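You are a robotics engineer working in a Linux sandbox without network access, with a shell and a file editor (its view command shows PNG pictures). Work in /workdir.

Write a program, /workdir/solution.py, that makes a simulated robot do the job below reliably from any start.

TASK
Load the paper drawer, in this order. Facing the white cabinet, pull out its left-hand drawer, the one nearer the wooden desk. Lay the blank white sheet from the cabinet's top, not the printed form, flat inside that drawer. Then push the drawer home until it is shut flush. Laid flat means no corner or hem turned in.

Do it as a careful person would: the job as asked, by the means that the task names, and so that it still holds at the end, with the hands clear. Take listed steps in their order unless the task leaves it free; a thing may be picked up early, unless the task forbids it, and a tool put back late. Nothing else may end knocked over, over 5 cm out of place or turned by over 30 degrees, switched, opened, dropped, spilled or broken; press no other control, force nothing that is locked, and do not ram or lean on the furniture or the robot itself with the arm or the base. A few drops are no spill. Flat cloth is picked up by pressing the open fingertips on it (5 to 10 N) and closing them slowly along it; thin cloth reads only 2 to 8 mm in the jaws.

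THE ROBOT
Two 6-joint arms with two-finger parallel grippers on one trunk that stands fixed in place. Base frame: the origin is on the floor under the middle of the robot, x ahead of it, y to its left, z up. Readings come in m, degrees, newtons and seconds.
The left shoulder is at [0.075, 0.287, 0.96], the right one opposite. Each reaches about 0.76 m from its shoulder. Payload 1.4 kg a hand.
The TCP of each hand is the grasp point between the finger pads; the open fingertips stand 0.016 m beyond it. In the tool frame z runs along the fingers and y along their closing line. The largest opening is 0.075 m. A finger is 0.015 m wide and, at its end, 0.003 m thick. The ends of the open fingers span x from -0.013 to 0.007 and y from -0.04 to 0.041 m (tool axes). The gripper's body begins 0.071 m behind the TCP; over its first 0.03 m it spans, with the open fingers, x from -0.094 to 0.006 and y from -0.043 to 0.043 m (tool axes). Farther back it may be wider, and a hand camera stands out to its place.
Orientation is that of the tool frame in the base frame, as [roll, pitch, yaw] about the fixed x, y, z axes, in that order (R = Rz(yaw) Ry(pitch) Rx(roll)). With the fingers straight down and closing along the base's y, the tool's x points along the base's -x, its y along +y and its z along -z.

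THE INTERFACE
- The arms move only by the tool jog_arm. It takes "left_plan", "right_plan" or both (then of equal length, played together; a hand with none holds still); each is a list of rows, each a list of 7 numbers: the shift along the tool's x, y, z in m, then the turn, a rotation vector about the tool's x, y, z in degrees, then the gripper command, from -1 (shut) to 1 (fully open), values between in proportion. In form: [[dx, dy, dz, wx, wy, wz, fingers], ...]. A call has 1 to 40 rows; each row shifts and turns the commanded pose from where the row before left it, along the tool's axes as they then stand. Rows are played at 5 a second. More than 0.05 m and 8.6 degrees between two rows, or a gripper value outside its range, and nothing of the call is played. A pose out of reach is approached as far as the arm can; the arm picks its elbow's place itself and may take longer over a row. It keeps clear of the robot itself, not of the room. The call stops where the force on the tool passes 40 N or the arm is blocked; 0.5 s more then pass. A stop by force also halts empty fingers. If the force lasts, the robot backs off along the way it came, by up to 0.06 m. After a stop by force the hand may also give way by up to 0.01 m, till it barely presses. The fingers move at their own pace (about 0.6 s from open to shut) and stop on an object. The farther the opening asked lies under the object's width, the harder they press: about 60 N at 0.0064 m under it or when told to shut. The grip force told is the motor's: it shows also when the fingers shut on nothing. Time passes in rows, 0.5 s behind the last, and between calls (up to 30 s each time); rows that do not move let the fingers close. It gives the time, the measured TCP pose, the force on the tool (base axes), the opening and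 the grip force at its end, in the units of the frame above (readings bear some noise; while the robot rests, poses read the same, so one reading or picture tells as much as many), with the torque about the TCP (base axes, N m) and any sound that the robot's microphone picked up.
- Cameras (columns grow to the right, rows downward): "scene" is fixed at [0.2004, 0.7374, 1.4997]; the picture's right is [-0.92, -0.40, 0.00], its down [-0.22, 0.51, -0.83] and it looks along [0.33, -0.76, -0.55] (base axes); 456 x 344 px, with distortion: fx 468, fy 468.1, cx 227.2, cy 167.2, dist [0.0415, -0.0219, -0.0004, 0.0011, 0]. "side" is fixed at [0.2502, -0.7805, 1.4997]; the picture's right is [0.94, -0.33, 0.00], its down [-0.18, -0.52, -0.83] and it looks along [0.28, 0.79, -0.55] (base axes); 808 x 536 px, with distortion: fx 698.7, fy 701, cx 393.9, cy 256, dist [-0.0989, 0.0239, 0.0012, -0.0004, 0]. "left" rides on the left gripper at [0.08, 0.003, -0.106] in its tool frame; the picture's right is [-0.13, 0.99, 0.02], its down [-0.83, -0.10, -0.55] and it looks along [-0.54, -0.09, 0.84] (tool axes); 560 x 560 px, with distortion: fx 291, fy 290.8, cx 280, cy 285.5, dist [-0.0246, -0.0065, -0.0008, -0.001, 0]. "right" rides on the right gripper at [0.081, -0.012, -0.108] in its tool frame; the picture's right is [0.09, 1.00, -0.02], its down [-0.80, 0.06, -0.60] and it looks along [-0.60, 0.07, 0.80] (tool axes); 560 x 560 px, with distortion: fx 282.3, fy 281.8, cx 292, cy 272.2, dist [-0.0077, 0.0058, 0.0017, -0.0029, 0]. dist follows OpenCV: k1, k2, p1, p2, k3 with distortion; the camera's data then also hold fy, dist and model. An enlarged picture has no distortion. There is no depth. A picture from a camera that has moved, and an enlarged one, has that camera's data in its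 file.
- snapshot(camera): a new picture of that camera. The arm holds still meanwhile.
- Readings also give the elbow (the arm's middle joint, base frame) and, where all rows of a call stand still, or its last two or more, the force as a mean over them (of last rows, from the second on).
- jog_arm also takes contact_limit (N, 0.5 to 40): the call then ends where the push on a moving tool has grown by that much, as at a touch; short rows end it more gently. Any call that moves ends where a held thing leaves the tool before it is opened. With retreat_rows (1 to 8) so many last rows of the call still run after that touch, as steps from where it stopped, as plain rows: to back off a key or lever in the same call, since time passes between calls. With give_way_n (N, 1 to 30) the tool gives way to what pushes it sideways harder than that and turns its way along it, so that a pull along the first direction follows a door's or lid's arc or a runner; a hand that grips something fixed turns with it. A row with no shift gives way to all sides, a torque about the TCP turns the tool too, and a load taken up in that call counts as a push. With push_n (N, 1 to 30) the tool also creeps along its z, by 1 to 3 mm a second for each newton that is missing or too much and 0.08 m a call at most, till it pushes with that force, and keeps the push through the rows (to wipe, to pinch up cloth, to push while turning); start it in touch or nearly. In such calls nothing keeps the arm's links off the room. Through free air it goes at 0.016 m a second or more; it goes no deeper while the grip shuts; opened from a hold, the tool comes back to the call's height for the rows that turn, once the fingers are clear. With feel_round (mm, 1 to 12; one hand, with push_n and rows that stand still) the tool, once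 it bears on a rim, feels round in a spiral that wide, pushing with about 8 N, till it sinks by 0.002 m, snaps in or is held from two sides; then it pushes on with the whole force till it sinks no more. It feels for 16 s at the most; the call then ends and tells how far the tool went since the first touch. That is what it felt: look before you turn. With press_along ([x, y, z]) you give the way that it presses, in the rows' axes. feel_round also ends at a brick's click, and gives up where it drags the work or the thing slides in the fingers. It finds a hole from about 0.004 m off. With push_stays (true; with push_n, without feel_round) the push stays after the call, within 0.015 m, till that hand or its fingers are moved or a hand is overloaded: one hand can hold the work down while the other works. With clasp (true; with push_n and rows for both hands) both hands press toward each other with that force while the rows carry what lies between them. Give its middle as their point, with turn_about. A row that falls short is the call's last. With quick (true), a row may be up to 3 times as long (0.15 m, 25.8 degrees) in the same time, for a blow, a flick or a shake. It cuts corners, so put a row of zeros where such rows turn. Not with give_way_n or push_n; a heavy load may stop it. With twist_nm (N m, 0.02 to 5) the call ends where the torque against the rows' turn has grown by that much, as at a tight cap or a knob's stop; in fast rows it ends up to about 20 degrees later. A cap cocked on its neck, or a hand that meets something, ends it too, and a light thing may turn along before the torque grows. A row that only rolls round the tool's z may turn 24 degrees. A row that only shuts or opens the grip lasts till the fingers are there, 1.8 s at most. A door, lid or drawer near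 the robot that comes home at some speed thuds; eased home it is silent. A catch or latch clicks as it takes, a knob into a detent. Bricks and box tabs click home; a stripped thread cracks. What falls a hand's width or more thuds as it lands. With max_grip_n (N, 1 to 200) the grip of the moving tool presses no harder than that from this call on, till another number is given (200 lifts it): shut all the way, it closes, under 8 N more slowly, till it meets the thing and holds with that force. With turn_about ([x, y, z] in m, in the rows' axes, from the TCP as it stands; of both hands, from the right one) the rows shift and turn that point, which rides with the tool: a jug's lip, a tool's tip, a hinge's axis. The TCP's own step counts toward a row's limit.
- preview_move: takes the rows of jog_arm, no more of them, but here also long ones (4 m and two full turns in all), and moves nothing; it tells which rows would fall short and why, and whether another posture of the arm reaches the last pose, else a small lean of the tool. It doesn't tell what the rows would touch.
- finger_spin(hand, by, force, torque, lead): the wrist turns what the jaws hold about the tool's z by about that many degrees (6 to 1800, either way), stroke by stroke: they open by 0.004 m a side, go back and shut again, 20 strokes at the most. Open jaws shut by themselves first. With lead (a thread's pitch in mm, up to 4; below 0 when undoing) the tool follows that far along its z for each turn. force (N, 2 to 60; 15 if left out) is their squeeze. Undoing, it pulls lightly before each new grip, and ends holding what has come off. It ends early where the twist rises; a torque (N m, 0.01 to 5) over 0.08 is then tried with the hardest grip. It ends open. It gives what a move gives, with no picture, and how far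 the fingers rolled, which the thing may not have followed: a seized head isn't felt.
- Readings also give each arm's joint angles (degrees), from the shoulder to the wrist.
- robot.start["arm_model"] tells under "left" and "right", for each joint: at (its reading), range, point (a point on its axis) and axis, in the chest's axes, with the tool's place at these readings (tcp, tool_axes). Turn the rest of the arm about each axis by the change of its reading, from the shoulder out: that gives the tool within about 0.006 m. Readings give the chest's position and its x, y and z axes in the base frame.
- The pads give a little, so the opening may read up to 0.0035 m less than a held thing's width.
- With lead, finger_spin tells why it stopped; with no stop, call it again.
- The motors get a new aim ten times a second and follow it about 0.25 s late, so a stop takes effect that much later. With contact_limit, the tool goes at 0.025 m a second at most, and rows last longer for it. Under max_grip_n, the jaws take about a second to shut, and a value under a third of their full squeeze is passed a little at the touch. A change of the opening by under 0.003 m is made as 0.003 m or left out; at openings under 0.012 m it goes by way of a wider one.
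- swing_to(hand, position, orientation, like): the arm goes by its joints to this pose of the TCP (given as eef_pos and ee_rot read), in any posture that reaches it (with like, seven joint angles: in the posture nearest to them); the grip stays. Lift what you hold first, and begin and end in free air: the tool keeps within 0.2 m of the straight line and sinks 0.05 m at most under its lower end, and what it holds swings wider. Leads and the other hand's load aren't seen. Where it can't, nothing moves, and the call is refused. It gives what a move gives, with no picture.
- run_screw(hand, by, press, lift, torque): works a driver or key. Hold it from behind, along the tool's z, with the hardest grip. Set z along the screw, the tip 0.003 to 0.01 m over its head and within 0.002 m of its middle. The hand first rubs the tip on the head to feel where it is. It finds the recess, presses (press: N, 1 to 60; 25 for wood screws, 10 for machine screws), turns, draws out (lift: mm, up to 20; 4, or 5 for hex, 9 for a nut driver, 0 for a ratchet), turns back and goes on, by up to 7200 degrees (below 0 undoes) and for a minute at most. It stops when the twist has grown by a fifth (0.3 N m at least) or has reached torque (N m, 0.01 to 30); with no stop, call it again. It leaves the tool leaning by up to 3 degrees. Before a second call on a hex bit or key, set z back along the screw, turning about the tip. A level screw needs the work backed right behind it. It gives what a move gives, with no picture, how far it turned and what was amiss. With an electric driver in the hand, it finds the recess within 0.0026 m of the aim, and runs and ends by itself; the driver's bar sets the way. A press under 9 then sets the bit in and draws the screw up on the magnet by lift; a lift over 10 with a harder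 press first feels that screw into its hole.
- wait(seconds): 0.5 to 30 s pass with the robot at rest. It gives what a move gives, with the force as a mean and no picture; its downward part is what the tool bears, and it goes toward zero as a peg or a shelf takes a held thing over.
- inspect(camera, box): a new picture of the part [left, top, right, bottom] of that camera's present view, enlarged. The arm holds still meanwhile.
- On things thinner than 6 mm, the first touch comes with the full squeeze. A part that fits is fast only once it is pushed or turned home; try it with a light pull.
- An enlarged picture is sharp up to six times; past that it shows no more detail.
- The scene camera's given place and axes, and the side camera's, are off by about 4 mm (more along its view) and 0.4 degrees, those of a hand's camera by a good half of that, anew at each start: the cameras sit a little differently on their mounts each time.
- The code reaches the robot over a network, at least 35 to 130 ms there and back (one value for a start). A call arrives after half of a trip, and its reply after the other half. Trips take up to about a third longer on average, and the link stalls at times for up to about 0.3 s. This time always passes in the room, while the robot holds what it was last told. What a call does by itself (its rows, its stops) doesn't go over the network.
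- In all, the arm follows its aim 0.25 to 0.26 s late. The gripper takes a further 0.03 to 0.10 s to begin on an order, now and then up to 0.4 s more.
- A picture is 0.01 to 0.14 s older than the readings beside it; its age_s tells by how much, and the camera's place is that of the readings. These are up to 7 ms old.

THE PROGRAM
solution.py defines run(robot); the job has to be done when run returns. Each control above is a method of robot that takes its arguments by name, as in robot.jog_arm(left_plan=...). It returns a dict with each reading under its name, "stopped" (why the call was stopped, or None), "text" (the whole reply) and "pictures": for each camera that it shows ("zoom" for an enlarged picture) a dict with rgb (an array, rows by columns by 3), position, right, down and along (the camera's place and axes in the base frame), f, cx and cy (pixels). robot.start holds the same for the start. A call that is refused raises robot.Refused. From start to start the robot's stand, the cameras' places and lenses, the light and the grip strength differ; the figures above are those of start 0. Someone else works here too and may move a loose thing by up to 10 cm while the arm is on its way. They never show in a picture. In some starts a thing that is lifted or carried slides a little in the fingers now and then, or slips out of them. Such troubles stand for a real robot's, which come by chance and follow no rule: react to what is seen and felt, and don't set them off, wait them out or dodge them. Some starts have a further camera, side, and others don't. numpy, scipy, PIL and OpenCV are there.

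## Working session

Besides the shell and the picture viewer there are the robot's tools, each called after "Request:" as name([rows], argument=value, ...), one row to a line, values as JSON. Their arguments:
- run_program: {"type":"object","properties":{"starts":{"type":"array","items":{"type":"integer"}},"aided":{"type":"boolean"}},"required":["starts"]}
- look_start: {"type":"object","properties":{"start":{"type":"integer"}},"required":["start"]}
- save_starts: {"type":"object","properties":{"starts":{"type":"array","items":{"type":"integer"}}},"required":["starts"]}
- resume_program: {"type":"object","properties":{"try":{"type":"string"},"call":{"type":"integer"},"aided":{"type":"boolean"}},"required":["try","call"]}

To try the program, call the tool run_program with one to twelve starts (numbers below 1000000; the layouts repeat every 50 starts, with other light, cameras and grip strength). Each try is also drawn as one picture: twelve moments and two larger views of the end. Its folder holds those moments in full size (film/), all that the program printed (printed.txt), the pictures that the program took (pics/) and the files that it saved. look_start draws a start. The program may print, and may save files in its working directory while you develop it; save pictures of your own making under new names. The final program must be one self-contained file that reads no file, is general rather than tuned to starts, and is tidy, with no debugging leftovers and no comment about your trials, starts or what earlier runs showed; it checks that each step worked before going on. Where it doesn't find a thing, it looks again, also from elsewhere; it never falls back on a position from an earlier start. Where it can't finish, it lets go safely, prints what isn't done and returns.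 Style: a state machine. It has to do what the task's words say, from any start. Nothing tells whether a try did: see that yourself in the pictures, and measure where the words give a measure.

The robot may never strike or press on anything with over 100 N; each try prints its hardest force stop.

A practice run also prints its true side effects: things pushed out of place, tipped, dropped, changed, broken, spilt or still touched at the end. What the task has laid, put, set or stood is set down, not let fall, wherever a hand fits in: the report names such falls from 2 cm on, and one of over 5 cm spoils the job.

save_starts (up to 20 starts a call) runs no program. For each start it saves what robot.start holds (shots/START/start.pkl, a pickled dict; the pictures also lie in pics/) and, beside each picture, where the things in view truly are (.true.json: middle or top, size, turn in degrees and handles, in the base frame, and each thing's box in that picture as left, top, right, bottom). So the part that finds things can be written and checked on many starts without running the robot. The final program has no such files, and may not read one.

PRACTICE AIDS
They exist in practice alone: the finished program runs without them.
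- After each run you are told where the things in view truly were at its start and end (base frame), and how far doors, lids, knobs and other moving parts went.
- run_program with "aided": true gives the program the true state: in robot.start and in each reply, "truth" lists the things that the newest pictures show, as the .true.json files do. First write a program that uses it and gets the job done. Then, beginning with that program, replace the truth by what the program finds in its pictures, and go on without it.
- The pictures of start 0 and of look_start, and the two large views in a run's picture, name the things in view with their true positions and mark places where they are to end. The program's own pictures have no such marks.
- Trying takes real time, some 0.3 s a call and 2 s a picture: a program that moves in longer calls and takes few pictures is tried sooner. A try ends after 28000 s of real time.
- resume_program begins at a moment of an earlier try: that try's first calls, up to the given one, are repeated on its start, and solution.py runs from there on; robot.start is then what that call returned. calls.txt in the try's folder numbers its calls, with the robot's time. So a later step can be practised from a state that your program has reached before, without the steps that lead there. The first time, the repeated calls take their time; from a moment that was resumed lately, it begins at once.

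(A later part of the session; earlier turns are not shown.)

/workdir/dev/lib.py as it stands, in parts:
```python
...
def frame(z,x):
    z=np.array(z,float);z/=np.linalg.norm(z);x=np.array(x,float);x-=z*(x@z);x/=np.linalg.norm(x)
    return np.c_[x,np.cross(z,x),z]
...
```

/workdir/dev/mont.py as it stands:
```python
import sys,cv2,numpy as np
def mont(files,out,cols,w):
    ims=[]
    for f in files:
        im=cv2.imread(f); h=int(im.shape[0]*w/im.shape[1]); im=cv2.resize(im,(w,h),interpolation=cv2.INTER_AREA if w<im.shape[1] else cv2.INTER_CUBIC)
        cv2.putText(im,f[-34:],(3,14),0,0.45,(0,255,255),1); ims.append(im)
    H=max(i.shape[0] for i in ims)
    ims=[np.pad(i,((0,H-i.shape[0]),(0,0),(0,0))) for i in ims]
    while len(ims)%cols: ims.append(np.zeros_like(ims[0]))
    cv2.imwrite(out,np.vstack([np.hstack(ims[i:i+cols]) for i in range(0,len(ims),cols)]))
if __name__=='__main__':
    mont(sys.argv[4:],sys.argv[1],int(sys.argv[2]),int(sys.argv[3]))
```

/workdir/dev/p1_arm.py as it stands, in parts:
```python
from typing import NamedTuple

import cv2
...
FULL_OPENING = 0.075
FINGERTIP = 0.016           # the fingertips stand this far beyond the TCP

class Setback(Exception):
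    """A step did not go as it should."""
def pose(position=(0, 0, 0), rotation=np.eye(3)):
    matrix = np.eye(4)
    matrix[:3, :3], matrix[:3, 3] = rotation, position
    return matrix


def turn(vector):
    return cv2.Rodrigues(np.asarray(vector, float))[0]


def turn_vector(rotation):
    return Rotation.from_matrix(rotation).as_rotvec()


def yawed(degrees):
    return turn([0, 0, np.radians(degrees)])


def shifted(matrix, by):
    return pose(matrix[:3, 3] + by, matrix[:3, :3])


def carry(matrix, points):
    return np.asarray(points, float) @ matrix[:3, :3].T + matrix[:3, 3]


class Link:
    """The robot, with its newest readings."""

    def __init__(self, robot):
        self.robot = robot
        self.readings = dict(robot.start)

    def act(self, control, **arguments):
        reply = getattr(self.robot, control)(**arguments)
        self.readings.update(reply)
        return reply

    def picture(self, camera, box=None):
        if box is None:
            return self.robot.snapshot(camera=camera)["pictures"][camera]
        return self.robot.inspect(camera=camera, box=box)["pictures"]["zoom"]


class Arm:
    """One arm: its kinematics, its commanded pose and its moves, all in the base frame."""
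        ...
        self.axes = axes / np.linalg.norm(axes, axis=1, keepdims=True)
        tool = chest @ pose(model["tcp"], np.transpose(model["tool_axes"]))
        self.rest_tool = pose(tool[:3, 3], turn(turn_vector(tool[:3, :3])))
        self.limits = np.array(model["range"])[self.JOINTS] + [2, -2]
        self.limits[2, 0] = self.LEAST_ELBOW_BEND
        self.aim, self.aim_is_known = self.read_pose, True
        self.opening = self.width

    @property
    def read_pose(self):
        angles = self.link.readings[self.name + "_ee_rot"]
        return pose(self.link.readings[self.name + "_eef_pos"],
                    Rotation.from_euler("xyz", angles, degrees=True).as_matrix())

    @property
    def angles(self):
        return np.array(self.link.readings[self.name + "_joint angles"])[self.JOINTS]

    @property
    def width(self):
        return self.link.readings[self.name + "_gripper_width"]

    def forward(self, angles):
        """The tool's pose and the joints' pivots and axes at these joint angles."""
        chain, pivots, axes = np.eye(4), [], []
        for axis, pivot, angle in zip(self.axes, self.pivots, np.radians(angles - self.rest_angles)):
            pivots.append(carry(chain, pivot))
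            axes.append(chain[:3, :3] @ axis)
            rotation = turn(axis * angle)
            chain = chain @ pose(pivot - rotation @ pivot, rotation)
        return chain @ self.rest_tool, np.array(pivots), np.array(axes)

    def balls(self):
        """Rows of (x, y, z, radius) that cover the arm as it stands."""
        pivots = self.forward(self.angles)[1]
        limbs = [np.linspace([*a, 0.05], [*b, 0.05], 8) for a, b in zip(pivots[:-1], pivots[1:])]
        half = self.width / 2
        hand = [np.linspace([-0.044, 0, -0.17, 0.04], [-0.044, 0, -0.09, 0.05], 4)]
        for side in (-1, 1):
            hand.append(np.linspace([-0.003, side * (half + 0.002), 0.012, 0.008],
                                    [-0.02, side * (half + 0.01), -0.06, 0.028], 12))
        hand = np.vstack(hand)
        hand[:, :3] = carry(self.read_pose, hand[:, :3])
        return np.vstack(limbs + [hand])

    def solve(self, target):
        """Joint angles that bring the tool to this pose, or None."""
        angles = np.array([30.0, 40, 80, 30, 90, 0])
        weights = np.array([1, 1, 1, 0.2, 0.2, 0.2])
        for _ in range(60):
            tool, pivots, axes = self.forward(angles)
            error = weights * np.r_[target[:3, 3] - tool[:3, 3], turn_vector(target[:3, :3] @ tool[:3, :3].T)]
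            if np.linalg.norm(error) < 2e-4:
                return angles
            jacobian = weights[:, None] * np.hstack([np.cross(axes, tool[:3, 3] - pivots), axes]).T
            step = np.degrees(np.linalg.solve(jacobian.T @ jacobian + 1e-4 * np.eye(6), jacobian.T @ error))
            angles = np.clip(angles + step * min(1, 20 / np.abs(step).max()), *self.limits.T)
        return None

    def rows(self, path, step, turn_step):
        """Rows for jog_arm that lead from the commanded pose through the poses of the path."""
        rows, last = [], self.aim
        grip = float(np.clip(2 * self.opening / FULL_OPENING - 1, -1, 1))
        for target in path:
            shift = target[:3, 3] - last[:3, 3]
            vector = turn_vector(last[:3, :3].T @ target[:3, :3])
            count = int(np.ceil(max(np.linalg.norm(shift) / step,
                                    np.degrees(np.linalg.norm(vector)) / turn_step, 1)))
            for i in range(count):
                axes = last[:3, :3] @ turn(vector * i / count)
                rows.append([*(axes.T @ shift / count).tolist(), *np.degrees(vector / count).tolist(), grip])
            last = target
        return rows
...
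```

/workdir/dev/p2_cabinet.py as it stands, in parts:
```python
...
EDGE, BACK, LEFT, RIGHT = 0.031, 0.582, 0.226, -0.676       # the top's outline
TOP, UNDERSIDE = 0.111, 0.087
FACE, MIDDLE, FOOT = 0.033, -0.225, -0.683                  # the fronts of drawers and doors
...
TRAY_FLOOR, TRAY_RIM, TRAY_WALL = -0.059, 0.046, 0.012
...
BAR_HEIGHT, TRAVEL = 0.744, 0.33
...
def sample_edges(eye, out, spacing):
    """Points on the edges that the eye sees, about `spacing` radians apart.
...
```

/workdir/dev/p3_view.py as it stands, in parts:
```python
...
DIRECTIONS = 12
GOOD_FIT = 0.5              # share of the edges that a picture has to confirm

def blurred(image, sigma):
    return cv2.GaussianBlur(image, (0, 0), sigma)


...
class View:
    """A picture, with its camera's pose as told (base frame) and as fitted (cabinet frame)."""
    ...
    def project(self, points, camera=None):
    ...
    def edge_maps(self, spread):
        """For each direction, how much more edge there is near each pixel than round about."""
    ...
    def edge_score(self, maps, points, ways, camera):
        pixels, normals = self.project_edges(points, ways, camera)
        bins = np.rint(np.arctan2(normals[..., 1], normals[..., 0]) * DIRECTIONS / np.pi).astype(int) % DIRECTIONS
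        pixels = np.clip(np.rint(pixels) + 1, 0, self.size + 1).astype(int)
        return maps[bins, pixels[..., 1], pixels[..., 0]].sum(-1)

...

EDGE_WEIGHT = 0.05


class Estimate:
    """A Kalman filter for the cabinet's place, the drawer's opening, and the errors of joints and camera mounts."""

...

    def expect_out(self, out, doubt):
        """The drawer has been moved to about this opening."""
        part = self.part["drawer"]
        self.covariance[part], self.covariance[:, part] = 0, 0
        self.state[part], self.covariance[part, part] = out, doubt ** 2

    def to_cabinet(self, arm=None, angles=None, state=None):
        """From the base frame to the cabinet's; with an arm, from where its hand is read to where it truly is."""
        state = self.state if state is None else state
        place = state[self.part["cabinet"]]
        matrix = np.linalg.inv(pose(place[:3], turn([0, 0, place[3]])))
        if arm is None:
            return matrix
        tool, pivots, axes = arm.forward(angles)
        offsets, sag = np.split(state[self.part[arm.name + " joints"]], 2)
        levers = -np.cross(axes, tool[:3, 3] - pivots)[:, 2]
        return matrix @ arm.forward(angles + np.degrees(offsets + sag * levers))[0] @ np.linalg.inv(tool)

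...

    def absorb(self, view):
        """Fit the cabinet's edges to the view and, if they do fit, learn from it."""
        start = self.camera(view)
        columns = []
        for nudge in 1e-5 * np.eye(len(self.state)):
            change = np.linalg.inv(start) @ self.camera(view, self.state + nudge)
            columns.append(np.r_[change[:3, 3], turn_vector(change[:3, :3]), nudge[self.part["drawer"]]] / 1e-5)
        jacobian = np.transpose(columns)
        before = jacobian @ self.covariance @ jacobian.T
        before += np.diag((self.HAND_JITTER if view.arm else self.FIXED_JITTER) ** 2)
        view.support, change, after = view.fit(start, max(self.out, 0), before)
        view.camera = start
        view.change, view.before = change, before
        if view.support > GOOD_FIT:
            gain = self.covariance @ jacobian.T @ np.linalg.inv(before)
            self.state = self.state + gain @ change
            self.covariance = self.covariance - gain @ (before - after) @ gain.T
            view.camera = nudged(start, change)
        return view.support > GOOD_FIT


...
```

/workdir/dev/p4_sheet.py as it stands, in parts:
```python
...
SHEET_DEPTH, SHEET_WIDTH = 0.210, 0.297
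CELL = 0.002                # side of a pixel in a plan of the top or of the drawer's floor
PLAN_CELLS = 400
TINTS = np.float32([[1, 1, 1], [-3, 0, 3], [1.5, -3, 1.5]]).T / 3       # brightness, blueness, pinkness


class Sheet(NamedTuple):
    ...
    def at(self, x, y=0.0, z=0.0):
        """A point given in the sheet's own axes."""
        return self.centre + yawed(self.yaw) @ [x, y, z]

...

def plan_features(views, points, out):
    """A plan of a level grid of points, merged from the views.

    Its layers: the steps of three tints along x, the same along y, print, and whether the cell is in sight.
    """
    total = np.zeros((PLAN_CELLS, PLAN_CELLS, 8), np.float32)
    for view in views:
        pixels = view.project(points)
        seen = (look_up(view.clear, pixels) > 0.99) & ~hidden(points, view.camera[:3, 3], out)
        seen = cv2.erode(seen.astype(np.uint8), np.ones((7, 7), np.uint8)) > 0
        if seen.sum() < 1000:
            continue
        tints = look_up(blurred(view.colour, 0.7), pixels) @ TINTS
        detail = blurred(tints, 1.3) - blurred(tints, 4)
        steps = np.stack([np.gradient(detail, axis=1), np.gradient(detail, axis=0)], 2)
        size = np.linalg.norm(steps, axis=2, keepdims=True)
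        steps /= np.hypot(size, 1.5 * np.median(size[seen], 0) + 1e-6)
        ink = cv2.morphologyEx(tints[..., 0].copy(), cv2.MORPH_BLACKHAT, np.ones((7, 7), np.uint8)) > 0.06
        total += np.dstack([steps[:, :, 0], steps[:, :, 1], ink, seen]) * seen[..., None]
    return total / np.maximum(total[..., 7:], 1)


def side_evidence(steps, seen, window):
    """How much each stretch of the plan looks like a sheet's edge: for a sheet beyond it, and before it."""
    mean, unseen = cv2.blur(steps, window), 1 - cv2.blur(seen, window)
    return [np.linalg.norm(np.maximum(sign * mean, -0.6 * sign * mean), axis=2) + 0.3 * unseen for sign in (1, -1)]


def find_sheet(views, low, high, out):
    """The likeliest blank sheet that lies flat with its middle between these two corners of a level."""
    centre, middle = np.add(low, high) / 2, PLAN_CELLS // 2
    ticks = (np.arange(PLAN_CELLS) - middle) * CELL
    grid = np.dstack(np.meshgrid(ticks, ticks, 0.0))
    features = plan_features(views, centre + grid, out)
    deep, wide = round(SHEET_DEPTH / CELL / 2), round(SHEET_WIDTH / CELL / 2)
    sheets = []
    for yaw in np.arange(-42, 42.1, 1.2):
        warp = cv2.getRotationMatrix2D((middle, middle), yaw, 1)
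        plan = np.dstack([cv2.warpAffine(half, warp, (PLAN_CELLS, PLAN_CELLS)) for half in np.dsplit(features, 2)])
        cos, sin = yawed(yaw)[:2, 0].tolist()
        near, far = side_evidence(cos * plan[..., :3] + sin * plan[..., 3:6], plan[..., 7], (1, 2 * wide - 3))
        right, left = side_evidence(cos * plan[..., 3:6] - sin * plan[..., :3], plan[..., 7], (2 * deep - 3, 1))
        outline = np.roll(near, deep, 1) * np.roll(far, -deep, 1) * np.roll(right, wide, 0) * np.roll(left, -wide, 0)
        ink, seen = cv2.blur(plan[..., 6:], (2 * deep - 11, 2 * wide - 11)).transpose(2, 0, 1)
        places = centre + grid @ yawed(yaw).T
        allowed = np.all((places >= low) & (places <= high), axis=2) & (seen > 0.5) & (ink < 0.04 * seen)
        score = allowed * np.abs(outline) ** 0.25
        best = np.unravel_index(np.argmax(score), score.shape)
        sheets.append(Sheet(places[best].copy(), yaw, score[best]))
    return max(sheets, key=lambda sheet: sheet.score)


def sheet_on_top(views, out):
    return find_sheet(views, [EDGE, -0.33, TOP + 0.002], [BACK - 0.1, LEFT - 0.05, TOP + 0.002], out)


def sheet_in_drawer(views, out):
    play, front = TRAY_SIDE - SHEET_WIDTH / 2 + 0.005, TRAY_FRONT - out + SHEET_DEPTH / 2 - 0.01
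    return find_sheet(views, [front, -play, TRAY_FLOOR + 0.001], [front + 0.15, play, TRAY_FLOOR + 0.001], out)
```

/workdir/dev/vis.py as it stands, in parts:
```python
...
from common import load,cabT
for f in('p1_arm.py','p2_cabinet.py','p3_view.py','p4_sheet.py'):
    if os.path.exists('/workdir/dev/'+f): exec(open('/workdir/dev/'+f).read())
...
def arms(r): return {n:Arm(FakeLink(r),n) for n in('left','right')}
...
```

View /workdir/dev/m1.png

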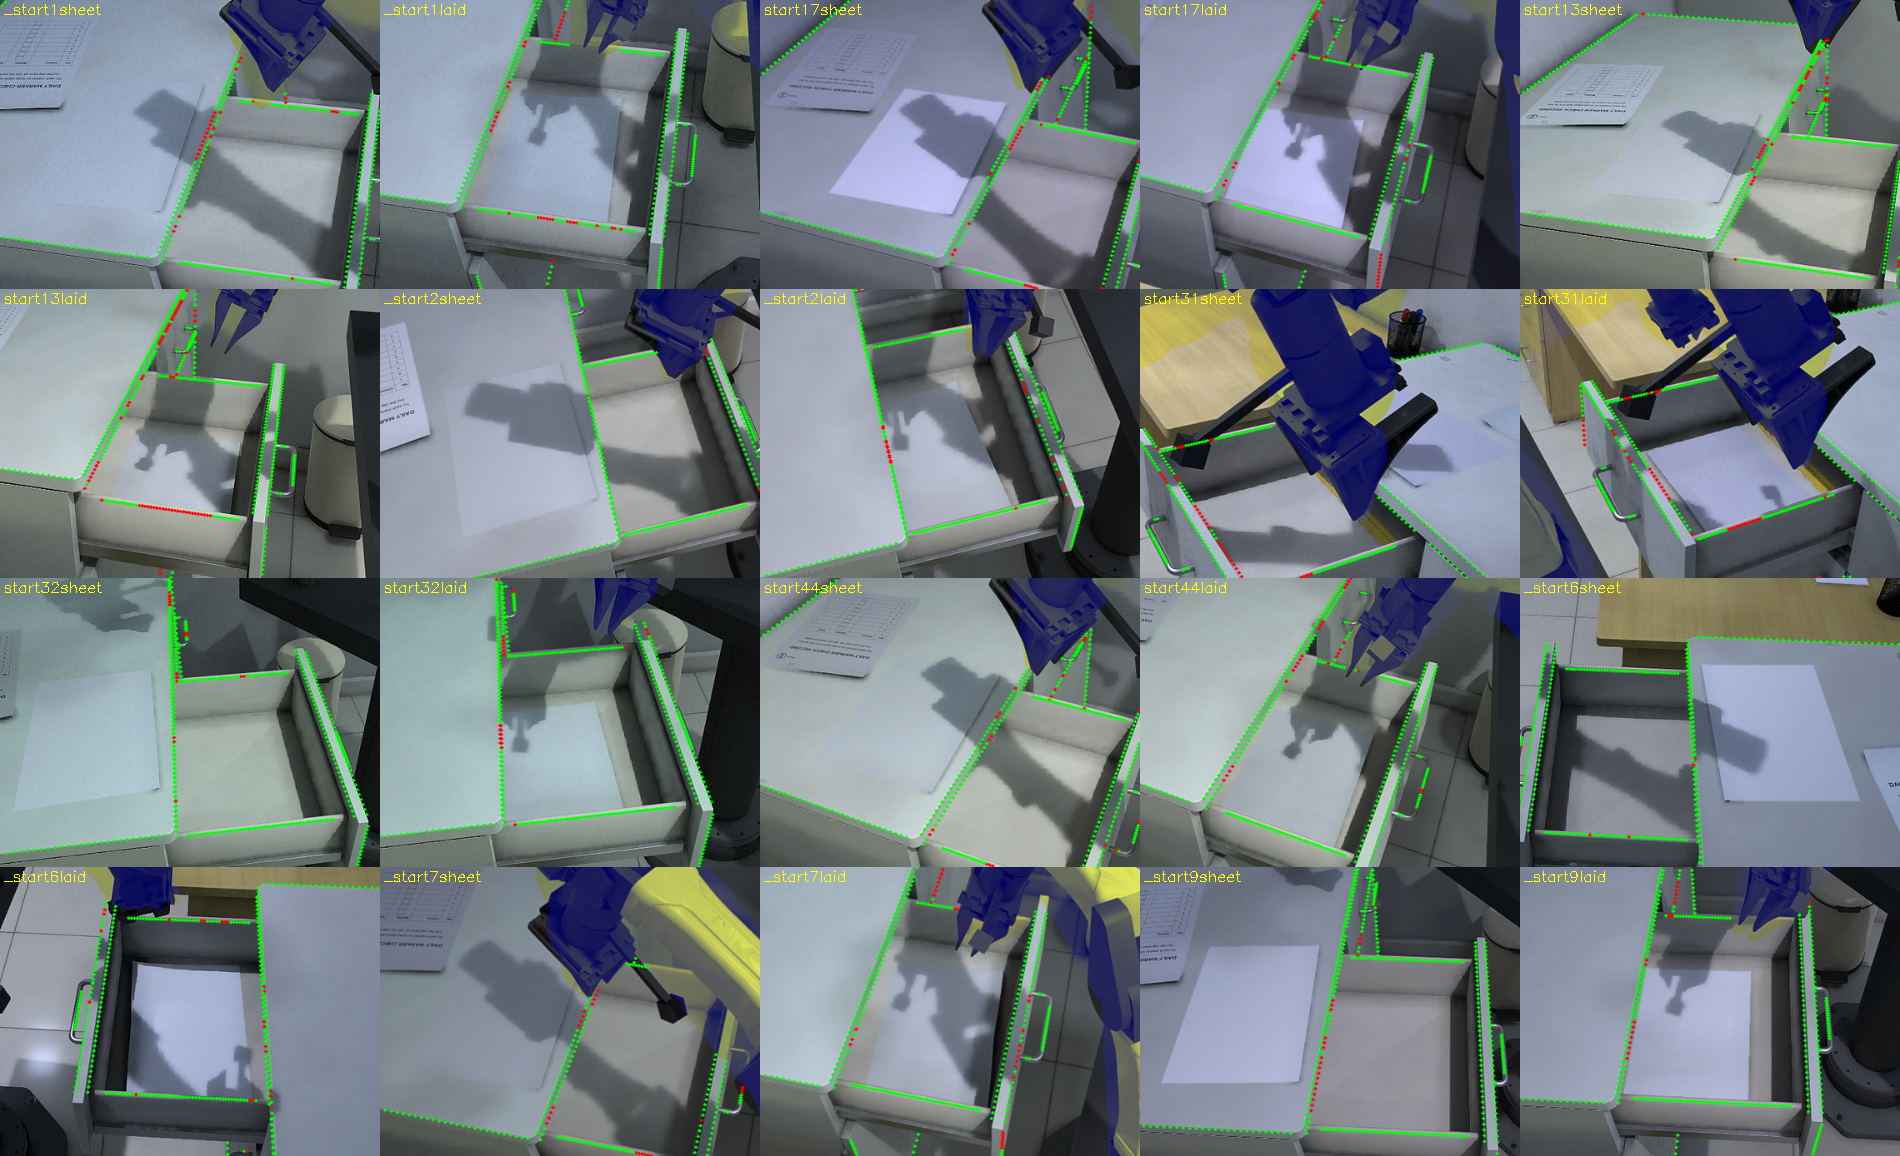

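```bash
cd /workdir; ls runs/014_start31/; python3 dev/mont.py dev/m1.png 2 640 runs/014_start31/v*laid_scene.png runs/014_start31/v*survey_scene.png
```

```text
calls.txt
film
film.png
log.pkl
out.txt
pics
printed.txt
solution.py
v003_survey_right.png
v004_survey_left.png
v005_survey_scene.png
v006_survey_side.png
v007_high_left.png
v008_near_left.png
v009_grip_left.png
v010_drawer_left.png
v011_sheet_left.png
v012_sheetz_left.png
v013_sheet_scene.png
v014_sheet_side.png
v015_hover_left.png
v016_over_left.png
v017_overz_left.png
v018_over_scene.png
v019_over_side.png
v020_front_left.png
v021_pinch_left.png
v022_hang_left.png
v023_low_left.png
v024_laid_left.png
v025_laid_scene.png
v026_laid_side.png
v027_shut_left.png
```

View /workdir/dev/m1.png

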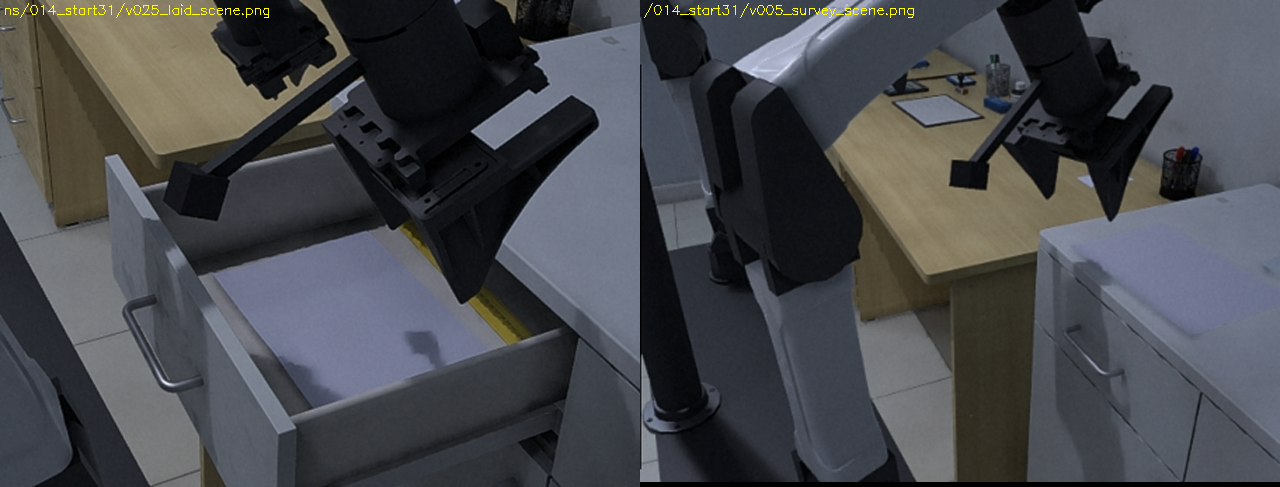

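```bash
cd /workdir/dev; df -h /workdir | tail -1; grep -h -o "[^'\"]*out of reach[^'\"]*" ../runs/*/out.txt ../runs/*/printed.txt | sort | uniq | head -5; grep -h -o "STOP.*\|stopped.*" ../runs/014*/out.txt ../runs/014*/printed.txt | head -5
python3 - <<'E'
s=open('p1_arm.py').read()
s=s.replace("from typing import NamedTuple\n","from collections import Counter\nfrom enum import Enum\nfrom typing import NamedTuple\n")
a,b=s.index('    def balls'),len(s)
s=s[:a]+'''    def balls(self):
        """Rows of (x, y, z, radius) that cover the arm as it stands."""
        pivots = self.forward(self.angles)[1]
        limbs = [np.linspace([*a, 0.055], [*b, 0.055], 8) for a, b in zip(pivots[:-1], pivots[1:])]
        hand = [np.linspace([-0.044, 0, -0.17, 0.04], [-0.044, 0, -0.09, 0.05], 4),
                np.linspace([-0.01, 0, -0.125, 0.012], [0.09, 0, -0.125, 0.02], 8)]
        for side in (-1, 1):
            root = side * (self.width / 2 + 0.01)
            hand += [np.linspace([-0.003, root - side * 0.008, 0.012, 0.008], [-0.02, root, -0.06, 0.028], 12),
                     np.linspace([-0.04, root, -0.065, 0.02], [-0.09, root, -0.075, 0.015], 4)]
        hand = np.vstack(hand)
        hand[:, :3] = carry(self.read_pose, hand[:, :3])
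        return np.vstack(limbs + [hand])

    def solve(self, target):
        """The joint angles that bring the tool nearest to this pose, and whether they reach it."""
        angles = np.array([30.0, 40, 80, 30, 90, 0])
        weights = np.array([1, 1, 1, 0.2, 0.2, 0.2])
        for _ in range(60):
            tool, pivots, axes = self.forward(angles)
            error = weights * np.r_[target[:3, 3] - tool[:3, 3], turn_vector(target[:3, :3] @ tool[:3, :3].T)]
            if np.linalg.norm(error) < 2e-4:
                return angles, True
            jacobian = weights[:, None] * np.hstack([np.cross(axes, tool[:3, 3] - pivots), axes]).T
            step = np.degrees(np.linalg.solve(jacobian.T @ jacobian + 1e-4 * np.eye(6), jacobian.T @ error))
            angles = np.clip(angles + step * min(1, 20 / np.abs(step).max()), *self.limits.T)
        return angles, False

    def rows(self, path, step, turn_step):
        """Rows for jog_arm that lead from the commanded pose through the path, and the pose after each."""
        rows, poses, last = [], [], self.aim
        grip = float(np.clip(2 * self.opening / FULL_OPENING - 1, -1, 1))
        for target in path:
            shift = target[:3, 3] - last[:3, 3]
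            vector = turn_vector(last[:3, :3].T @ target[:3, :3])
            count = int(np.ceil(max(np.linalg.norm(shift) / step,
                                    np.degrees(np.linalg.norm(vector)) / turn_step, 1)))
            for _ in range(count):
                rows.append([*(shift @ last[:3, :3] / count).tolist(), *np.degrees(vector / count).tolist(), grip])
                last = pose(last[:3, 3] + shift / count, last[:3, :3] @ turn(vector / count))
                poses.append(last)
        return rows, poses

    def can_follow(self, path):
        rows = self.rows(path, 0.04, 8.4)[0]
        reply = self.link.robot.preview_move(**{self.name + "_plan": rows[:MOST_ROWS]})
        return "fall short" not in reply["text"]

    def follow(self, path, step=0.03, turn_step=7.0, rest=0):
        """Move through the poses of the path, then stand still for `rest` rows."""
        rows, poses = self.rows(list(path) + [path[-1]] * rest, step, turn_step)
        for end in range(MOST_ROWS, len(rows) + MOST_ROWS, MOST_ROWS):
            reply = self.link.act("jog_arm", **{self.name + "_plan": rows[end - MOST_ROWS:end]})
            if reply["stopped"]:
                self.aim, self.aim_is_known = self.read_pose, False
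                raise Setback(f"the {self.name} arm stopped: {reply['stopped']}")
            self.aim = poses[:end][-1]

    def swing(self, angles):
        """Move through free air by the joints."""
        start = self.angles
        count = int(np.ceil(np.abs(angles - start).max() / 7)) + 1
        self.follow([self.forward(start + (angles - start) * (i + 1) / count)[0] for i in range(count)],
                    step=0.045, turn_step=8.4, rest=1)
        if not self.aim_is_known:
            self.link.act("swing_to", hand=self.name, position=self.aim[:3, 3].tolist(),
                          orientation=Rotation.from_matrix(self.aim[:3, :3]).as_euler("xyz", degrees=True).tolist(),
                          like=self.link.readings[self.name + "_joint angles"])
            self.aim_is_known = True

    def set_opening(self, opening):
        self.opening = opening
        self.follow([self.aim], rest=3)
'''
s=s.replace('''FINGERTIP = 0.016 ''','''MOST_ROWS = 40
FINGERTIP = 0.016 ''')
s=s.replace('''    def forward(self, angles):''','''    @property
    def force(self):
        return np.array(self.link.readings[self.name + "_ft_force"])

    def forward(self, angles):''')
s=s.replace('''        self.readings = dict(robot.start)
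''','''        self.readings = dict(robot.start)
        self.clicks = 0
''').replace('''        self.readings.update(reply)
''','''        self.readings.update(reply)
        self.clicks += "click" in reply["text"]
''').replace("The robot, with its newest readings.","The robot, with its newest readings and the number of clicks that it has heard.")
open('p1_arm.py','w').write(s)

s=open('p3_view.py').read()
s=s.replace('''

EDGE_WEIGHT = 0.05

''','\n').replace('''GOOD_FIT = 0.5 ''','''EDGE_WEIGHT = 0.05          # of one edge point, per square pixel
GOOD_FIT = 0.5 ''')
s=s.replace('''        view.change, view.before = change, before
''','').replace('''        return view.support > GOOD_FIT
''','')
a,b=s.index('    def expect_out'),s.index('    def to_cabinet')
s=s[:a]+s[b:]
s=s.replace('''    def absorb(self, view):''','''    def find_opening(self, views):
        """Forget how far the drawer stood out, and search its whole travel in these views."""
        openings, scores = np.arange(0, TRAVEL + 0.004, 0.004), 0
        for view in views:
            maps, camera = view.edge_maps(0.005 * view.focal[0]), self.camera(view)
            scores += np.array([view.edge_score(maps, *sample_edges(camera[:3, 3], out, 0.015)[:2], camera)
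                                for out in openings])
        part = self.part["drawer"]
        self.covariance[part], self.covariance[:, part] = 0, 0
        self.state[part], self.covariance[part, part] = openings[np.argmax(scores)], 0.004 ** 2

    def absorb(self, view):''')
open('p3_view.py','w').write(s)

s=open('p4_sheet.py').read()
s=s.replace('''        ink = cv2.morphologyEx(tints[..., 0].copy(), cv2.MORPH_BLACKHAT, np.ones((7, 7), np.uint8)) > 0.06
''','''        ink = cv2.morphologyEx(blurred(tints, 1)[..., 0], cv2.MORPH_BLACKHAT, square(9)) > 0.025
        ink = cv2.dilate(np.uint8(ink & seen), square(15))
''').replace("cv2.erode(seen.astype(np.uint8), np.ones((7, 7), np.uint8))","cv2.erode(np.uint8(seen), square(7))")
s=s.replace('''def plan_features''','''def square(side):
    return np.ones((side, side), np.uint8)


def plan_features''')
s=s.replace("-0.6 * sign","-0.8 * sign").replace("(ink < 0.04 * seen)","(ink <= most_print * seen)").replace("def find_sheet(views, low, high, out):","def find_sheet(views, low, high, out, most_print=1.0):")
s=s.replace("[EDGE, -0.33, TOP + 0.002], [BACK - 0.1, LEFT - 0.05, TOP + 0.002], out)","[EDGE, -0.3, TOP + 0.002], [0.38, LEFT - 0.05, TOP + 0.002], out, most_print=0.45)")
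s=s.replace("PLAN_CELLS = 400\n","PLAN_CELLS = 400\nSURE = 0.66                 # least score of a sheet's outline\n")
open('p4_sheet.py','w').write(s)
E
cat > p5_job.py <<'E'


# ---------------------------------------------------------------------------
# The job.  Places are in the cabinet's frame from here on.
# ---------------------------------------------------------------------------

PARKED = np.array([-10.0, -20, 100, 58, 90, -40])
SURVEYS = np.array([[12.0, -5, 68, 84, 90, 0], [-5, -12, 66, 80, 90, 0], [22, -15, 78, 74, 90, 0]])
BAR_HELD, SHEET_HELD = 0.005, 0.0005        # least openings of fingers that hold something
OPEN_ENOUGH, FLUSH = 0.225, 0.004           # of the drawer
OVERHANG = 0.052                            # of the sheet over the top's edge, to be pinched
PINCH_DEPTH = 0.015
LAY_AT = 0.168                              # from the bar to where the sheet's near edge is set down
PUSH_HEIGHT = 0.047


class State(Enum):
    FIND_CABINET = "find the cabinet"
    CHECK_OPEN = "see that the drawer is open"
    GRIP_HANDLE = "grip the drawer's handle"
    PULL_DRAWER = "pull the drawer out"
    FIND_SHEET = "find the blank sheet on the top"
    SLIDE_SHEET = "slide the sheet over the top's edge"
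    PINCH_SHEET = "pinch the sheet"
    LAY_SHEET = "lay the sheet in the drawer"
    CHECK_LAID = "see that the sheet lies flat in the drawer"
    PUSH_DRAWER = "push the drawer home"
    CHECK_SHUT = "see that the drawer is flush"
    DONE = "done"


def hand_pose(arm, place, tilt, yaw=0.0, beyond=0.0):
    """The hand leaning `tilt` degrees from the vertical towards `yaw`, its camera on the arm's own side.

    `place` is where the point that lies so far `beyond` the TCP is to be.
    """
    along = np.array([np.sin(np.radians(tilt)), 0, -np.cos(np.radians(tilt))])
    across = np.array([0, arm.side, 0])
    rotation = yawed(yaw) @ np.column_stack([across, np.cross(along, across), along])
    return pose(place - beyond * rotation[:, 2], rotation)


def tilt_of(tool):
    return np.degrees(np.arccos(np.clip(-tool[2, 2], -1, 1)))


class Workplace:
    """The arms and cameras, worked in the cabinet's frame."""

    def __init__(self, robot):
        self.link = Link(robot)
        self.arms = {name: Arm(self.link, name) for name in ("left", "right")}
        pictures = robot.start["pictures"]
        self.cameras = {name: View(name, pictures[name], self.arms)
                        for name in ("right", "left", "side", "scene") if name in pictures}
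        self.mounts = {name: np.linalg.inv(arm.read_pose) @ self.cameras[name].told for name, arm in self.arms.items()}
        self.estimate = None
        self.arm = None

    def use(self, arm):
        """Make this the working arm, and park the other one."""
        for other in self.arms.values():
            if other is not arm and np.abs(other.angles - PARKED).max() > 5:
                other.opening = 0
                other.swing(PARKED)
        self.arm = arm

    @property
    def tool(self):
        """The working hand's true pose."""
        return self.estimate.to_cabinet(self.arm, self.arm.angles) @ self.arm.read_pose

    def command(self, arm, target):
        """What the arm has to be told for its hand to be truly at the target."""
        angles = arm.solve(np.linalg.inv(self.estimate.to_cabinet()) @ target)[0]
        return np.linalg.inv(self.estimate.to_cabinet(arm, angles)) @ target

    def reaches(self, arm, *targets):
        return all(arm.solve(self.command(arm, target))[1] for target in targets)

    def bearing(self, arm, place):
        way = place - carry(self.estimate.to_cabinet(), arm.pivots[0])
        return np.degrees(np.arctan2(way[1], way[0]))

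    def move(self, *targets, **pace):
        self.arm.follow([self.command(self.arm, target) for target in targets], **pace)

    def settle(self, target):
        """Make up for the way by which the soft arm has come to rest off the target."""
        miss = target[:3, 3] - self.tool[:3, 3]
        if np.linalg.norm(miss) > 0.025:
            raise Setback("the hand did not get to its place")
        if np.linalg.norm(miss) > 0.003:
            self.move(shifted(target, miss), step=0.005, rest=1)

    def hover(self, place, tilt, yaw=0.0):
        """Swing through free air to this pose, or to one a little nearer and flatter that is in reach."""
        for retreat in range(12):
            target = hand_pose(self.arm, np.subtract(place, [0.012 * retreat, 0, 0]), tilt + 2.5 * retreat, yaw)
            angles, reached = self.arm.solve(self.command(self.arm, target))
            if reached:
                return self.arm.swing(angles)
        raise Setback("a place is out of reach")

    def overlook(self, place):
        """Raise the hand high, with its camera towards the place."""
        way = carry(np.linalg.inv(self.estimate.to_cabinet()), place) - self.arm.pivots[0]
        self.arm.swing(np.array([-self.arm.side * np.degrees(np.arctan2(way[1], way[0])), 22, 45, 82, 90, 0]))

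    def look(self, low, high, drawer_moved=False):
        """Views of the box between two corners, from every camera that has it in sight."""
        corners, views = np.stack(np.meshgrid(*np.transpose([low, high])), -1).reshape(-1, 3), []
        for name, first in self.cameras.items():
            told = first.arm.read_pose @ self.mounts[name] if first.arm else first.told
            pixels = first.project(corners, self.estimate.to_cabinet() @ told)
            box = np.clip([pixels.min(0) - 10, pixels.max(0) + 10], 0, first.size).astype(int)
            if np.min(box[1] - box[0]) > 60:
                views.append(View(name, self.link.picture(name, box.ravel().tolist()), self.arms))
        if drawer_moved:
            self.estimate.find_opening(views)
        for view in views:
            self.estimate.absorb(view)
        return views

    def let_go(self):
        """Ease off, open the fingers, and take the working hand up above the cabinet's top."""
        arm = self.arm
        if arm is None or self.tool[2, 3] > TOP + 0.06:
            return
        arm.follow([arm.read_pose], step=0.012)
        if arm.width > SHEET_HELD:
            arm.set_opening(max(arm.opening, 0.028))
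        back = shifted(arm.aim, -0.045 * arm.aim[:3, 2] if tilt_of(self.tool) > 28 else 0)
        arm.follow([back, shifted(back, [0, 0, TOP + 0.08 - self.tool[2, 3]])], step=0.02)


class Job(Workplace):
    """One method for each state; it returns the next state or raises a Setback."""

    def __init__(self, robot):
        super().__init__(robot)
        self.main_arm, self.grip_tilt, self.sheet = None, None, None

    def find_cabinet(self):
        for survey in SURVEYS:
            for arm in self.arms.values():
                arm.swing(survey)
            self.estimate = locate_cabinet([View(name, self.link.picture(name), self.arms) for name in self.cameras])
            if self.estimate:
                break
        else:
            raise Setback("no picture shows the cabinet")
        for arm in self.arms.values():
            for tilt in (40, 50, 60):
                if self.reaches(arm, hand_pose(arm, [0.02, 0, 0], tilt), hand_pose(arm, [0.02, 0, TOP], 78)):
                    self.main_arm, self.grip_tilt = arm, tilt
                    return State.CHECK_OPEN
        raise Setback("neither arm reaches the drawer")

    def look_at_drawer(self, drawer_moved=False):
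        return self.look([-max(self.estimate.out, TRAVEL * drawer_moved), -LEFT, TRAY_FLOOR], [0.1, LEFT, TOP],
                         drawer_moved)

    def look_at_top(self):
        return self.look([-0.08, -0.3, TOP], [0.42, LEFT + 0.03, TOP])

    def check_open(self):
        self.use(self.main_arm)
        self.hover([-0.13, 0.03 * self.arm.side, 0.26], 25)
        self.look_at_drawer(drawer_moved=True)
        return State.FIND_SHEET if self.estimate.out > OPEN_ENOUGH else State.GRIP_HANDLE

    def grip_handle(self):
        arm, out = self.arm, self.estimate.out
        tilt = np.interp(out, [0, 0.25], [self.grip_tilt, 15])
        arm.opening = 0.032
        self.hover([-out - 0.11 * np.tan(np.radians(tilt)), 0, 0.17], tilt)
        self.estimate.absorb(View(arm.name, self.link.picture(arm.name), self.arms))
        bar = np.array([-self.estimate.out, 0, 0])
        before = hand_pose(arm, bar, tilt, beyond=0.05)
        self.move(before, step=0.02, rest=1)
        self.estimate.absorb(View(arm.name, self.link.picture(arm.name), self.arms))
        self.move(hand_pose(arm, bar - [0, 0, 0.003], tilt, beyond=-0.003), step=0.012, rest=1)
        arm.set_opening(0)
        if not BAR_HELD < arm.width < 0.016:
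            raise Setback("the fingers missed the bar")
        return State.PULL_DRAWER

    def pull_drawer(self):
        """Pull in stages, aiming ahead by what the soft arm trails, and right the hand to keep clear of the trunk."""
        arm, bar, first_tilt = self.arm, self.tool[:3, 3], tilt_of(self.tool)
        room = (arm.read_pose[0, 3] - 0.243) / self.estimate.to_cabinet()[0, 0]
        end = max(-0.29, bar[0] - room)
        last_tilt = 19 + first_tilt - tilt_of(arm.read_pose)
        for stage in range(12):
            tool, aim = self.tool, self.estimate.to_cabinet(arm, arm.angles) @ arm.aim
            if tool[0, 3] < end + 0.008:
                break
            lag = np.clip(tool[0, 3] - aim[0, 3], 0, 0.09)
            tilt_lag = np.clip(tilt_of(tool) - tilt_of(aim), 0, 22)
            stride = min(tool[0, 3] - end, 0.08 if tool[0, 3] < bar[0] - 0.015 else 0.03)
            targets = (hand_pose(arm, [x - lag, *bar[1:]], np.interp(x, [end, bar[0]], [last_tilt, first_tilt]) - tilt_lag)
                       for x in tool[0, 3] - stride * np.array([1, 0.6, 0.3]))
            target = next((target for target in targets if arm.can_follow([self.command(arm, target)])), None)
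            if target is None:
                break
            self.move(target, step=0.012)
            if arm.width < BAR_HELD:
                raise Setback("the bar slipped from the fingers")
        self.let_go()
        return State.CHECK_OPEN

    def viewpoints(self, place):
        """Take a hand's camera to one viewpoint after another."""
        self.use(self.main_arm)
        self.overlook(place)
        yield
        self.hover([-0.13, 0.03 * self.arm.side, 0.26], 25)
        yield
        self.use(next(arm for arm in self.arms.values() if arm is not self.main_arm))
        self.overlook(place)
        yield

    def find_sheet(self):
        for _ in self.viewpoints([0.1, 0, TOP]):
            self.sheet = sheet_on_top(self.look_at_top(), self.estimate.out)
            if self.sheet.score > SURE:
                overhang = EDGE - self.sheet.at(-SHEET_DEPTH / 2)[0]
                ready = abs(overhang - OVERHANG) < 0.014 and abs(self.sheet.centre[1]) < 0.025
                return State.PINCH_SHEET if ready else State.SLIDE_SHEET
        raise Setback("no picture shows it")

    def slide_sheet(self):
        """Drag the sheet under the shut fingertips, which touch it a little ahead of its middle."""
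        way = [EDGE - OVERHANG + SHEET_DEPTH / 2, 0, self.sheet.centre[2]] - self.sheet.centre
        start = self.sheet.centre + 0.025 * way / np.linalg.norm(way)
        for arm in sorted(self.arms.values(), key=lambda arm: arm is not self.main_arm):
            yaw = self.bearing(arm, start)
            if self.reaches(arm, hand_pose(arm, start, 55, yaw, FINGERTIP - 0.005)):
                break
        else:
            raise Setback("neither arm reaches the sheet")

        def tips(place, height):
            return hand_pose(arm, place + [0, 0, height], 55, yaw, FINGERTIP)

        self.use(arm)
        arm.opening = 0
        self.hover(tips(start, 0.08)[:3, 3], 57, yaw)
        self.estimate.absorb(View(arm.name, self.link.picture(arm.name), self.arms))
        self.move(tips(start, 0.02), tips(start, -0.024), step=0.012, rest=1)
        way = way * (1 + 0.005 / np.linalg.norm(way))
        self.move(tips(start + way, -0.024), step=0.008)
        self.move(tips(start + way, 0.07), step=0.015)
        return State.FIND_SHEET

    def pinch_sheet(self):
        self.use(self.main_arm)
        arm, sheet, edge = self.arm, self.sheet, -SHEET_DEPTH / 2
        arm.opening = 0.045
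        self.hover(sheet.at(edge - 0.055, 0, 0.07), 72, sheet.yaw)
        grip = hand_pose(arm, sheet.at(edge + PINCH_DEPTH, 0, 0.003), 78, sheet.yaw)
        self.move(hand_pose(arm, sheet.at(edge - 0.035), 78, sheet.yaw), grip, step=0.012, rest=1)
        self.settle(grip)
        seen = sheet_on_top(self.look_at_top(), self.estimate.out)
        if seen.score > SURE and np.abs(seen.corners() - sheet.corners()).max() > 0.015:
            raise Setback("the sheet has moved")
        arm.set_opening(0)
        self.check_hold()
        return State.LAY_SHEET

    def check_hold(self):
        if self.arm.width < SHEET_HELD:
            raise Setback("the sheet is not in the fingers")

    def lay_sheet(self):
        """Draw the sheet off the top till its far edge hangs in the drawer, then lower the near edge."""
        arm, x, low = self.arm, LAY_AT - self.estimate.out, TRAY_FLOOR + FINGERTIP + 0.006

        def path(*stations):
            return [hand_pose(arm, np.array([ahead, 0, height]), tilt) for ahead, height, tilt in stations]

        self.move(*path((-0.04, 0.135, 76), (-0.12, 0.145, 68), (-0.175, 0.15, 55)), step=0.01, rest=2)
        self.check_hold()
        self.move(*path((x - 0.03, 0.1, 45), (x - 0.01, 0.03, 28), (x, low, 16)), step=0.008, turn_step=4, rest=1)
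        arm.set_opening(0.02)
        self.move(*path((x - 0.035, low, 3)), step=0.006, turn_step=3)
        self.move(*path((x - 0.035, 0.03, 10), (x - 0.03, 0.18, 22)), step=0.02)
        return State.CHECK_LAID

    def check_laid(self):
        for _ in self.viewpoints([-0.05, 0, TOP]):
            if sheet_in_drawer(self.look_at_drawer(), self.estimate.out).score > SURE:
                return State.PUSH_DRAWER
        raise Setback("no picture shows it so")

    def push_drawer(self):
        """Push the front above the handle with the shut fingertips, and ease it home till it gives no more."""
        self.use(self.main_arm)
        arm, out, clicks = self.arm, self.estimate.out, self.link.clicks
        yaw = self.bearing(arm, np.zeros(3)) / 2

        def tips(x):
            tilt, share = np.interp(x, [-0.25, -0.12, 0], [22, 55, 70]), np.interp(x, [-0.25, -0.12], [0, 1])
            return hand_pose(arm, np.array([x, 0, PUSH_HEIGHT]), tilt, share * yaw, FINGERTIP)

        arm.opening = 0
        x = FACE - out - 0.025
        self.hover([*tips(x)[:2, 3], 0.17], tilt_of(tips(x)))
        self.move(tips(x), step=0.02)
        self.move(*map(tips, np.linspace(x, FACE - 0.015, 9)), step=0.012)
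        for x in np.arange(FACE - 0.007, FACE + 0.07, 0.008):
            before = self.tool[0, 3]
            self.move(tips(x), step=0.004, rest=1)
            stalled = self.tool[0, 3] - before < 0.003
            if stalled and self.link.clicks > clicks or np.linalg.norm(arm.force) > 32:
                break
        self.move(tips(-0.03), step=0.015)
        return State.CHECK_SHUT

    def check_shut(self):
        self.hover([-0.09, 0, 0.18], self.grip_tilt)
        self.look_at_drawer(drawer_moved=True)
        return State.DONE if self.estimate.out < FLUSH else State.PUSH_DRAWER


# For each state: what is done in it, how often at most, and where a setback leads.
MACHINE = {
    State.FIND_CABINET: (Job.find_cabinet, 2, State.FIND_CABINET),
    State.CHECK_OPEN: (Job.check_open, 6, State.CHECK_OPEN),
    State.GRIP_HANDLE: (Job.grip_handle, 4, State.CHECK_OPEN),
    State.PULL_DRAWER: (Job.pull_drawer, 4, State.CHECK_OPEN),
    State.FIND_SHEET: (Job.find_sheet, 14, State.CHECK_LAID),
    State.SLIDE_SHEET: (Job.slide_sheet, 8, State.FIND_SHEET),
    State.PINCH_SHEET: (Job.pinch_sheet, 5, State.FIND_SHEET),
    State.LAY_SHEET: (Job.lay_sheet, 4, State.CHECK_LAID),
    State.CHECK_LAID: (Job.check_laid, 4, State.FIND_SHEET),
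    State.PUSH_DRAWER: (Job.push_drawer, 3, State.CHECK_SHUT),
    State.CHECK_SHUT: (Job.check_shut, 4, State.CHECK_SHUT),
}


def run(robot):
    job, state, visits = Job(robot), State.FIND_CABINET, Counter()
    while state is not State.DONE and visits[state] < MACHINE[state][1]:
        step, _, after_setback = MACHINE[state]
        visits[state] += 1
        try:
            state = step(job)
        except (Setback, robot.Refused) as trouble:
            print(f"Could not {state.value}: {trouble}.")
            state = after_setback
            with suppress(Setback, robot.Refused):
                job.let_go()
    with suppress(Setback, robot.Refused):
        job.let_go()
        job.use(None)
    if state is State.DONE:
        print("Done: the blank sheet lies flat in the left drawer, and the drawer is shut.")
    else:
        print(f"Not done: could not {state.value}, nor do what comes after it.")
E
sed -i 's/^from enum import Enum/from contextlib import suppress\nfrom enum import Enum/' p1_arm.py
cat > wrap.py <<'E'


# ======== dev wrapper ========
import pickle,builtins,time,traceback
np.set_printoptions(precision=3,suppress=True,linewidth=200)
def print(*a):
    with open('out.txt','a') as f: builtins.print(*a,file=f)
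_run=run;G={}
def cabT(things):
    th={t['name']:t for t in things}
    d=th['left cabinet drawer'];p=th['blank sheet']
    P=np.vstack([d['handles'][0],d['centre'],p['own_corners']])
    M=np.array([[0,0,0],[0.2005,0,-0.021],[0.0717,-0.151,0.1158],[0.281,-0.1377,0.1124],[0.2625,0.1587,0.1124],[0.0531,0.1454,0.1158]])
    a=M-M.mean(0);b=P-P.mean(0)
    R=turn([0,0,np.arctan2((a[:,0]*b[:,1]-a[:,1]*b[:,0]).sum(),(a[:,:2]*b[:,:2]).sum())])
    return pose(P.mean(0)-R@M.mean(0),R)
class Spy:
    def __init__(s,robot):
        s.r=robot;s.Refused=robot.Refused;s.start=dict(robot.start);s.last=None
        s.Ci=np.linalg.inv(cabT(s.start['truth'])) if s.start.get('truth') else None
        if NOSIDE: s.start['pictures']={k:v for k,v in s.start['pictures'].items() if k!='side'}
        s.log=[('start',{},s.start)]
    def __getattr__(s,c):
        def f(**k):
            r=getattr(s.r,c)(**k)
            if c in('jog_arm','swing_to','wait'): r=dict(r);r.pop('pictures',None)
            s.log.append((c,k,r));J=G.get('job')
            if c in('jog_arm','swing_to') and J and J.estimate:
                J.link.readings.update(r)
                a=J.arms['left' if 'left_plan' in k or k.get('hand')=='left' else 'right'];P=J.estimate.to_cabinet(a,a.angles)@a.read_pose
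                notes=[l for l in r['text'].split('\n') if not l.startswith(('left_','right_','chest','t:')) and 'joints allow' not in l]
                print('  ',r['t'],a.name[0],P[:3,3],'tilt %.0f'%tilt_of(P),'q',a.angles.round(),'F',(J.estimate.to_cabinet()[:3,:3]@a.force).round(),a.width,r['stopped'] or '',notes or '')
            if s.Ci is not None and r.get('truth'):
                T={t['name']:t for t in r['truth']}
                if 'blank sheet' in T and 'left cabinet drawer' in T:
                    now=(carry(s.Ci,T['blank sheet']['own_corners']).round(3).tolist(),T['blank sheet']['lies_open'],T['left cabinet drawer']['now'])
                    if now!=s.last: print('   TRUE',*now);s.last=now
            return r
        return f
def _wrap_state(st,fn):
    def f(job):
        G['job']=job;print(st.name);n=fn(job)
        if st is State.FIND_CABINET:
            print('   place',job.estimate.state[:4],job.main_arm.name,job.grip_tilt)
        return n
    return f
for _s,(_f,_n,_a) in list(MACHINE.items()): MACHINE[_s]=(_wrap_state(_s,_f),_n,_a)
_look=Workplace.look
def _l(self,*a,**k):
    V=_look(self,*a,**k);print('   look',' '.join('%s %.2f'%(v.name,v.support) for v in V),'out %.4f'%self.estimate.out);return V
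Workplace.look=_l
_loc=locate_cabinet
def locate_cabinet(V):
    E=_loc(V);print('   survey',' '.join('%s %.2f'%(v.name,v.support) for v in V));return E
_fs=find_sheet
def find_sheet(*a,**k):
    s=_fs(*a,**k);print('   sheet',s.centre,'yaw %.1f score %.2f'%(s.yaw,s.score));return s
def run(robot):
    spy=Spy(robot);t=time.process_time()
    try: _run(spy)
    except Exception: print('CRASH',traceback.format_exc())
    finally: print('cpu %.0f'%(time.process_time()-t));pickle.dump(spy.log,open('log.pkl','wb'))
E
cat > build.sh <<'E'
#!/bin/bash
# build.sh final | dev [noside] [extra file]
cd /workdir/dev; cat p0_head.py p1_arm.py p2_cabinet.py p3_view.py p4_sheet.py p5_job.py > final.py
if [ "$1" = final ]; then cp final.py ../solution.py; else (cat final.py; echo "NOSIDE=${2:-0}"; cat wrap.py $3) > ../solution.py; fi
python3 -m py_compile ../solution.py && wc -l final.py; rm -rf ../__pycache__
E
cat > p0_head.py <<'E'
"""Load the paper drawer: pull out the cabinet's left drawer, lay the blank sheet in it, and push it home.

The cabinet's edges, fitted to every picture, tell where it stands and how far the hands truly are from their
readings.  The sheet is slid part way over the top's edge, pinched by its faces and lowered into the drawer.
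A state machine (MACHINE, at the end) does the steps in order and looks at the result of each.
"""
E
chmod +x build.sh; ./build.sh dev 1
```

```text
/dev/vda        252G  2.6G   79G   4% /
<run_path>.Setback: the left arm stopped (out of reach)
left hand out of reach, approached as far as the arm can: row 1 (row 1: the arm is stretched; short by 0.004 m and 0.0 degrees)
left hand out of reach, approached as far as the arm can: row 1 (row 1: the arm is stretched; short by 0.008 m and 0.0 degrees)
left hand out of reach, approached as far as the arm can: row 1 (row 1: the arm is stretched; short by 0.009 m and 0.0 degrees)
left hand out of reach, approached as far as the arm can: row 1 (row 1: the arm would meet the robot
stopped in row 4 (left hand): the force on the tool passed its limit at 40 N (the readings are from after the stop); the commanded pose is now the measured one ['heard: click', 'stops so far: 1, the hardest at 40 N', 'stopped in row 4 (left hand): the force on the tool passed its limit at 40 N (the readings are from after the stop); the commanded pose is now the measured one']
stopped in row 6 (left hand): the force on the tool passed its limit at 40 N (the readings are from after the stop); the commanded pose is now the measured one ['stops so far: 1, the hardest at 40 N', 'stopped in row 6 (left hand): the force on the tool passed its limit at 40 N (the readings are from after the stop); the commanded pose is now the measured one']
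stopped in row 3 (left hand): the force on the tool passed its limit at 40 N (the readings are from after the stop); the commanded pose is now the measured one ['stops so far: 1, the hardest at 40 N', 'stopped in row 3 (left hand): the force on the tool passed its limit at 40 N (the readings are from after the stop); the commanded pose is now the measured one']
stopped in row 2 (left hand): the force on the tool passed its limit at 40 N (the readings are from after the stop); the commanded pose is now the measured one ['stops so far: 1, the hardest at 40 N', 'stopped in row 2 (left hand): the force on the tool passed its limit at 40 N (the readings are from after the stop); the commanded pose is now the measured one']
stopped ({reply['stopped'] or 'out of reach'})")
993 final.py
```

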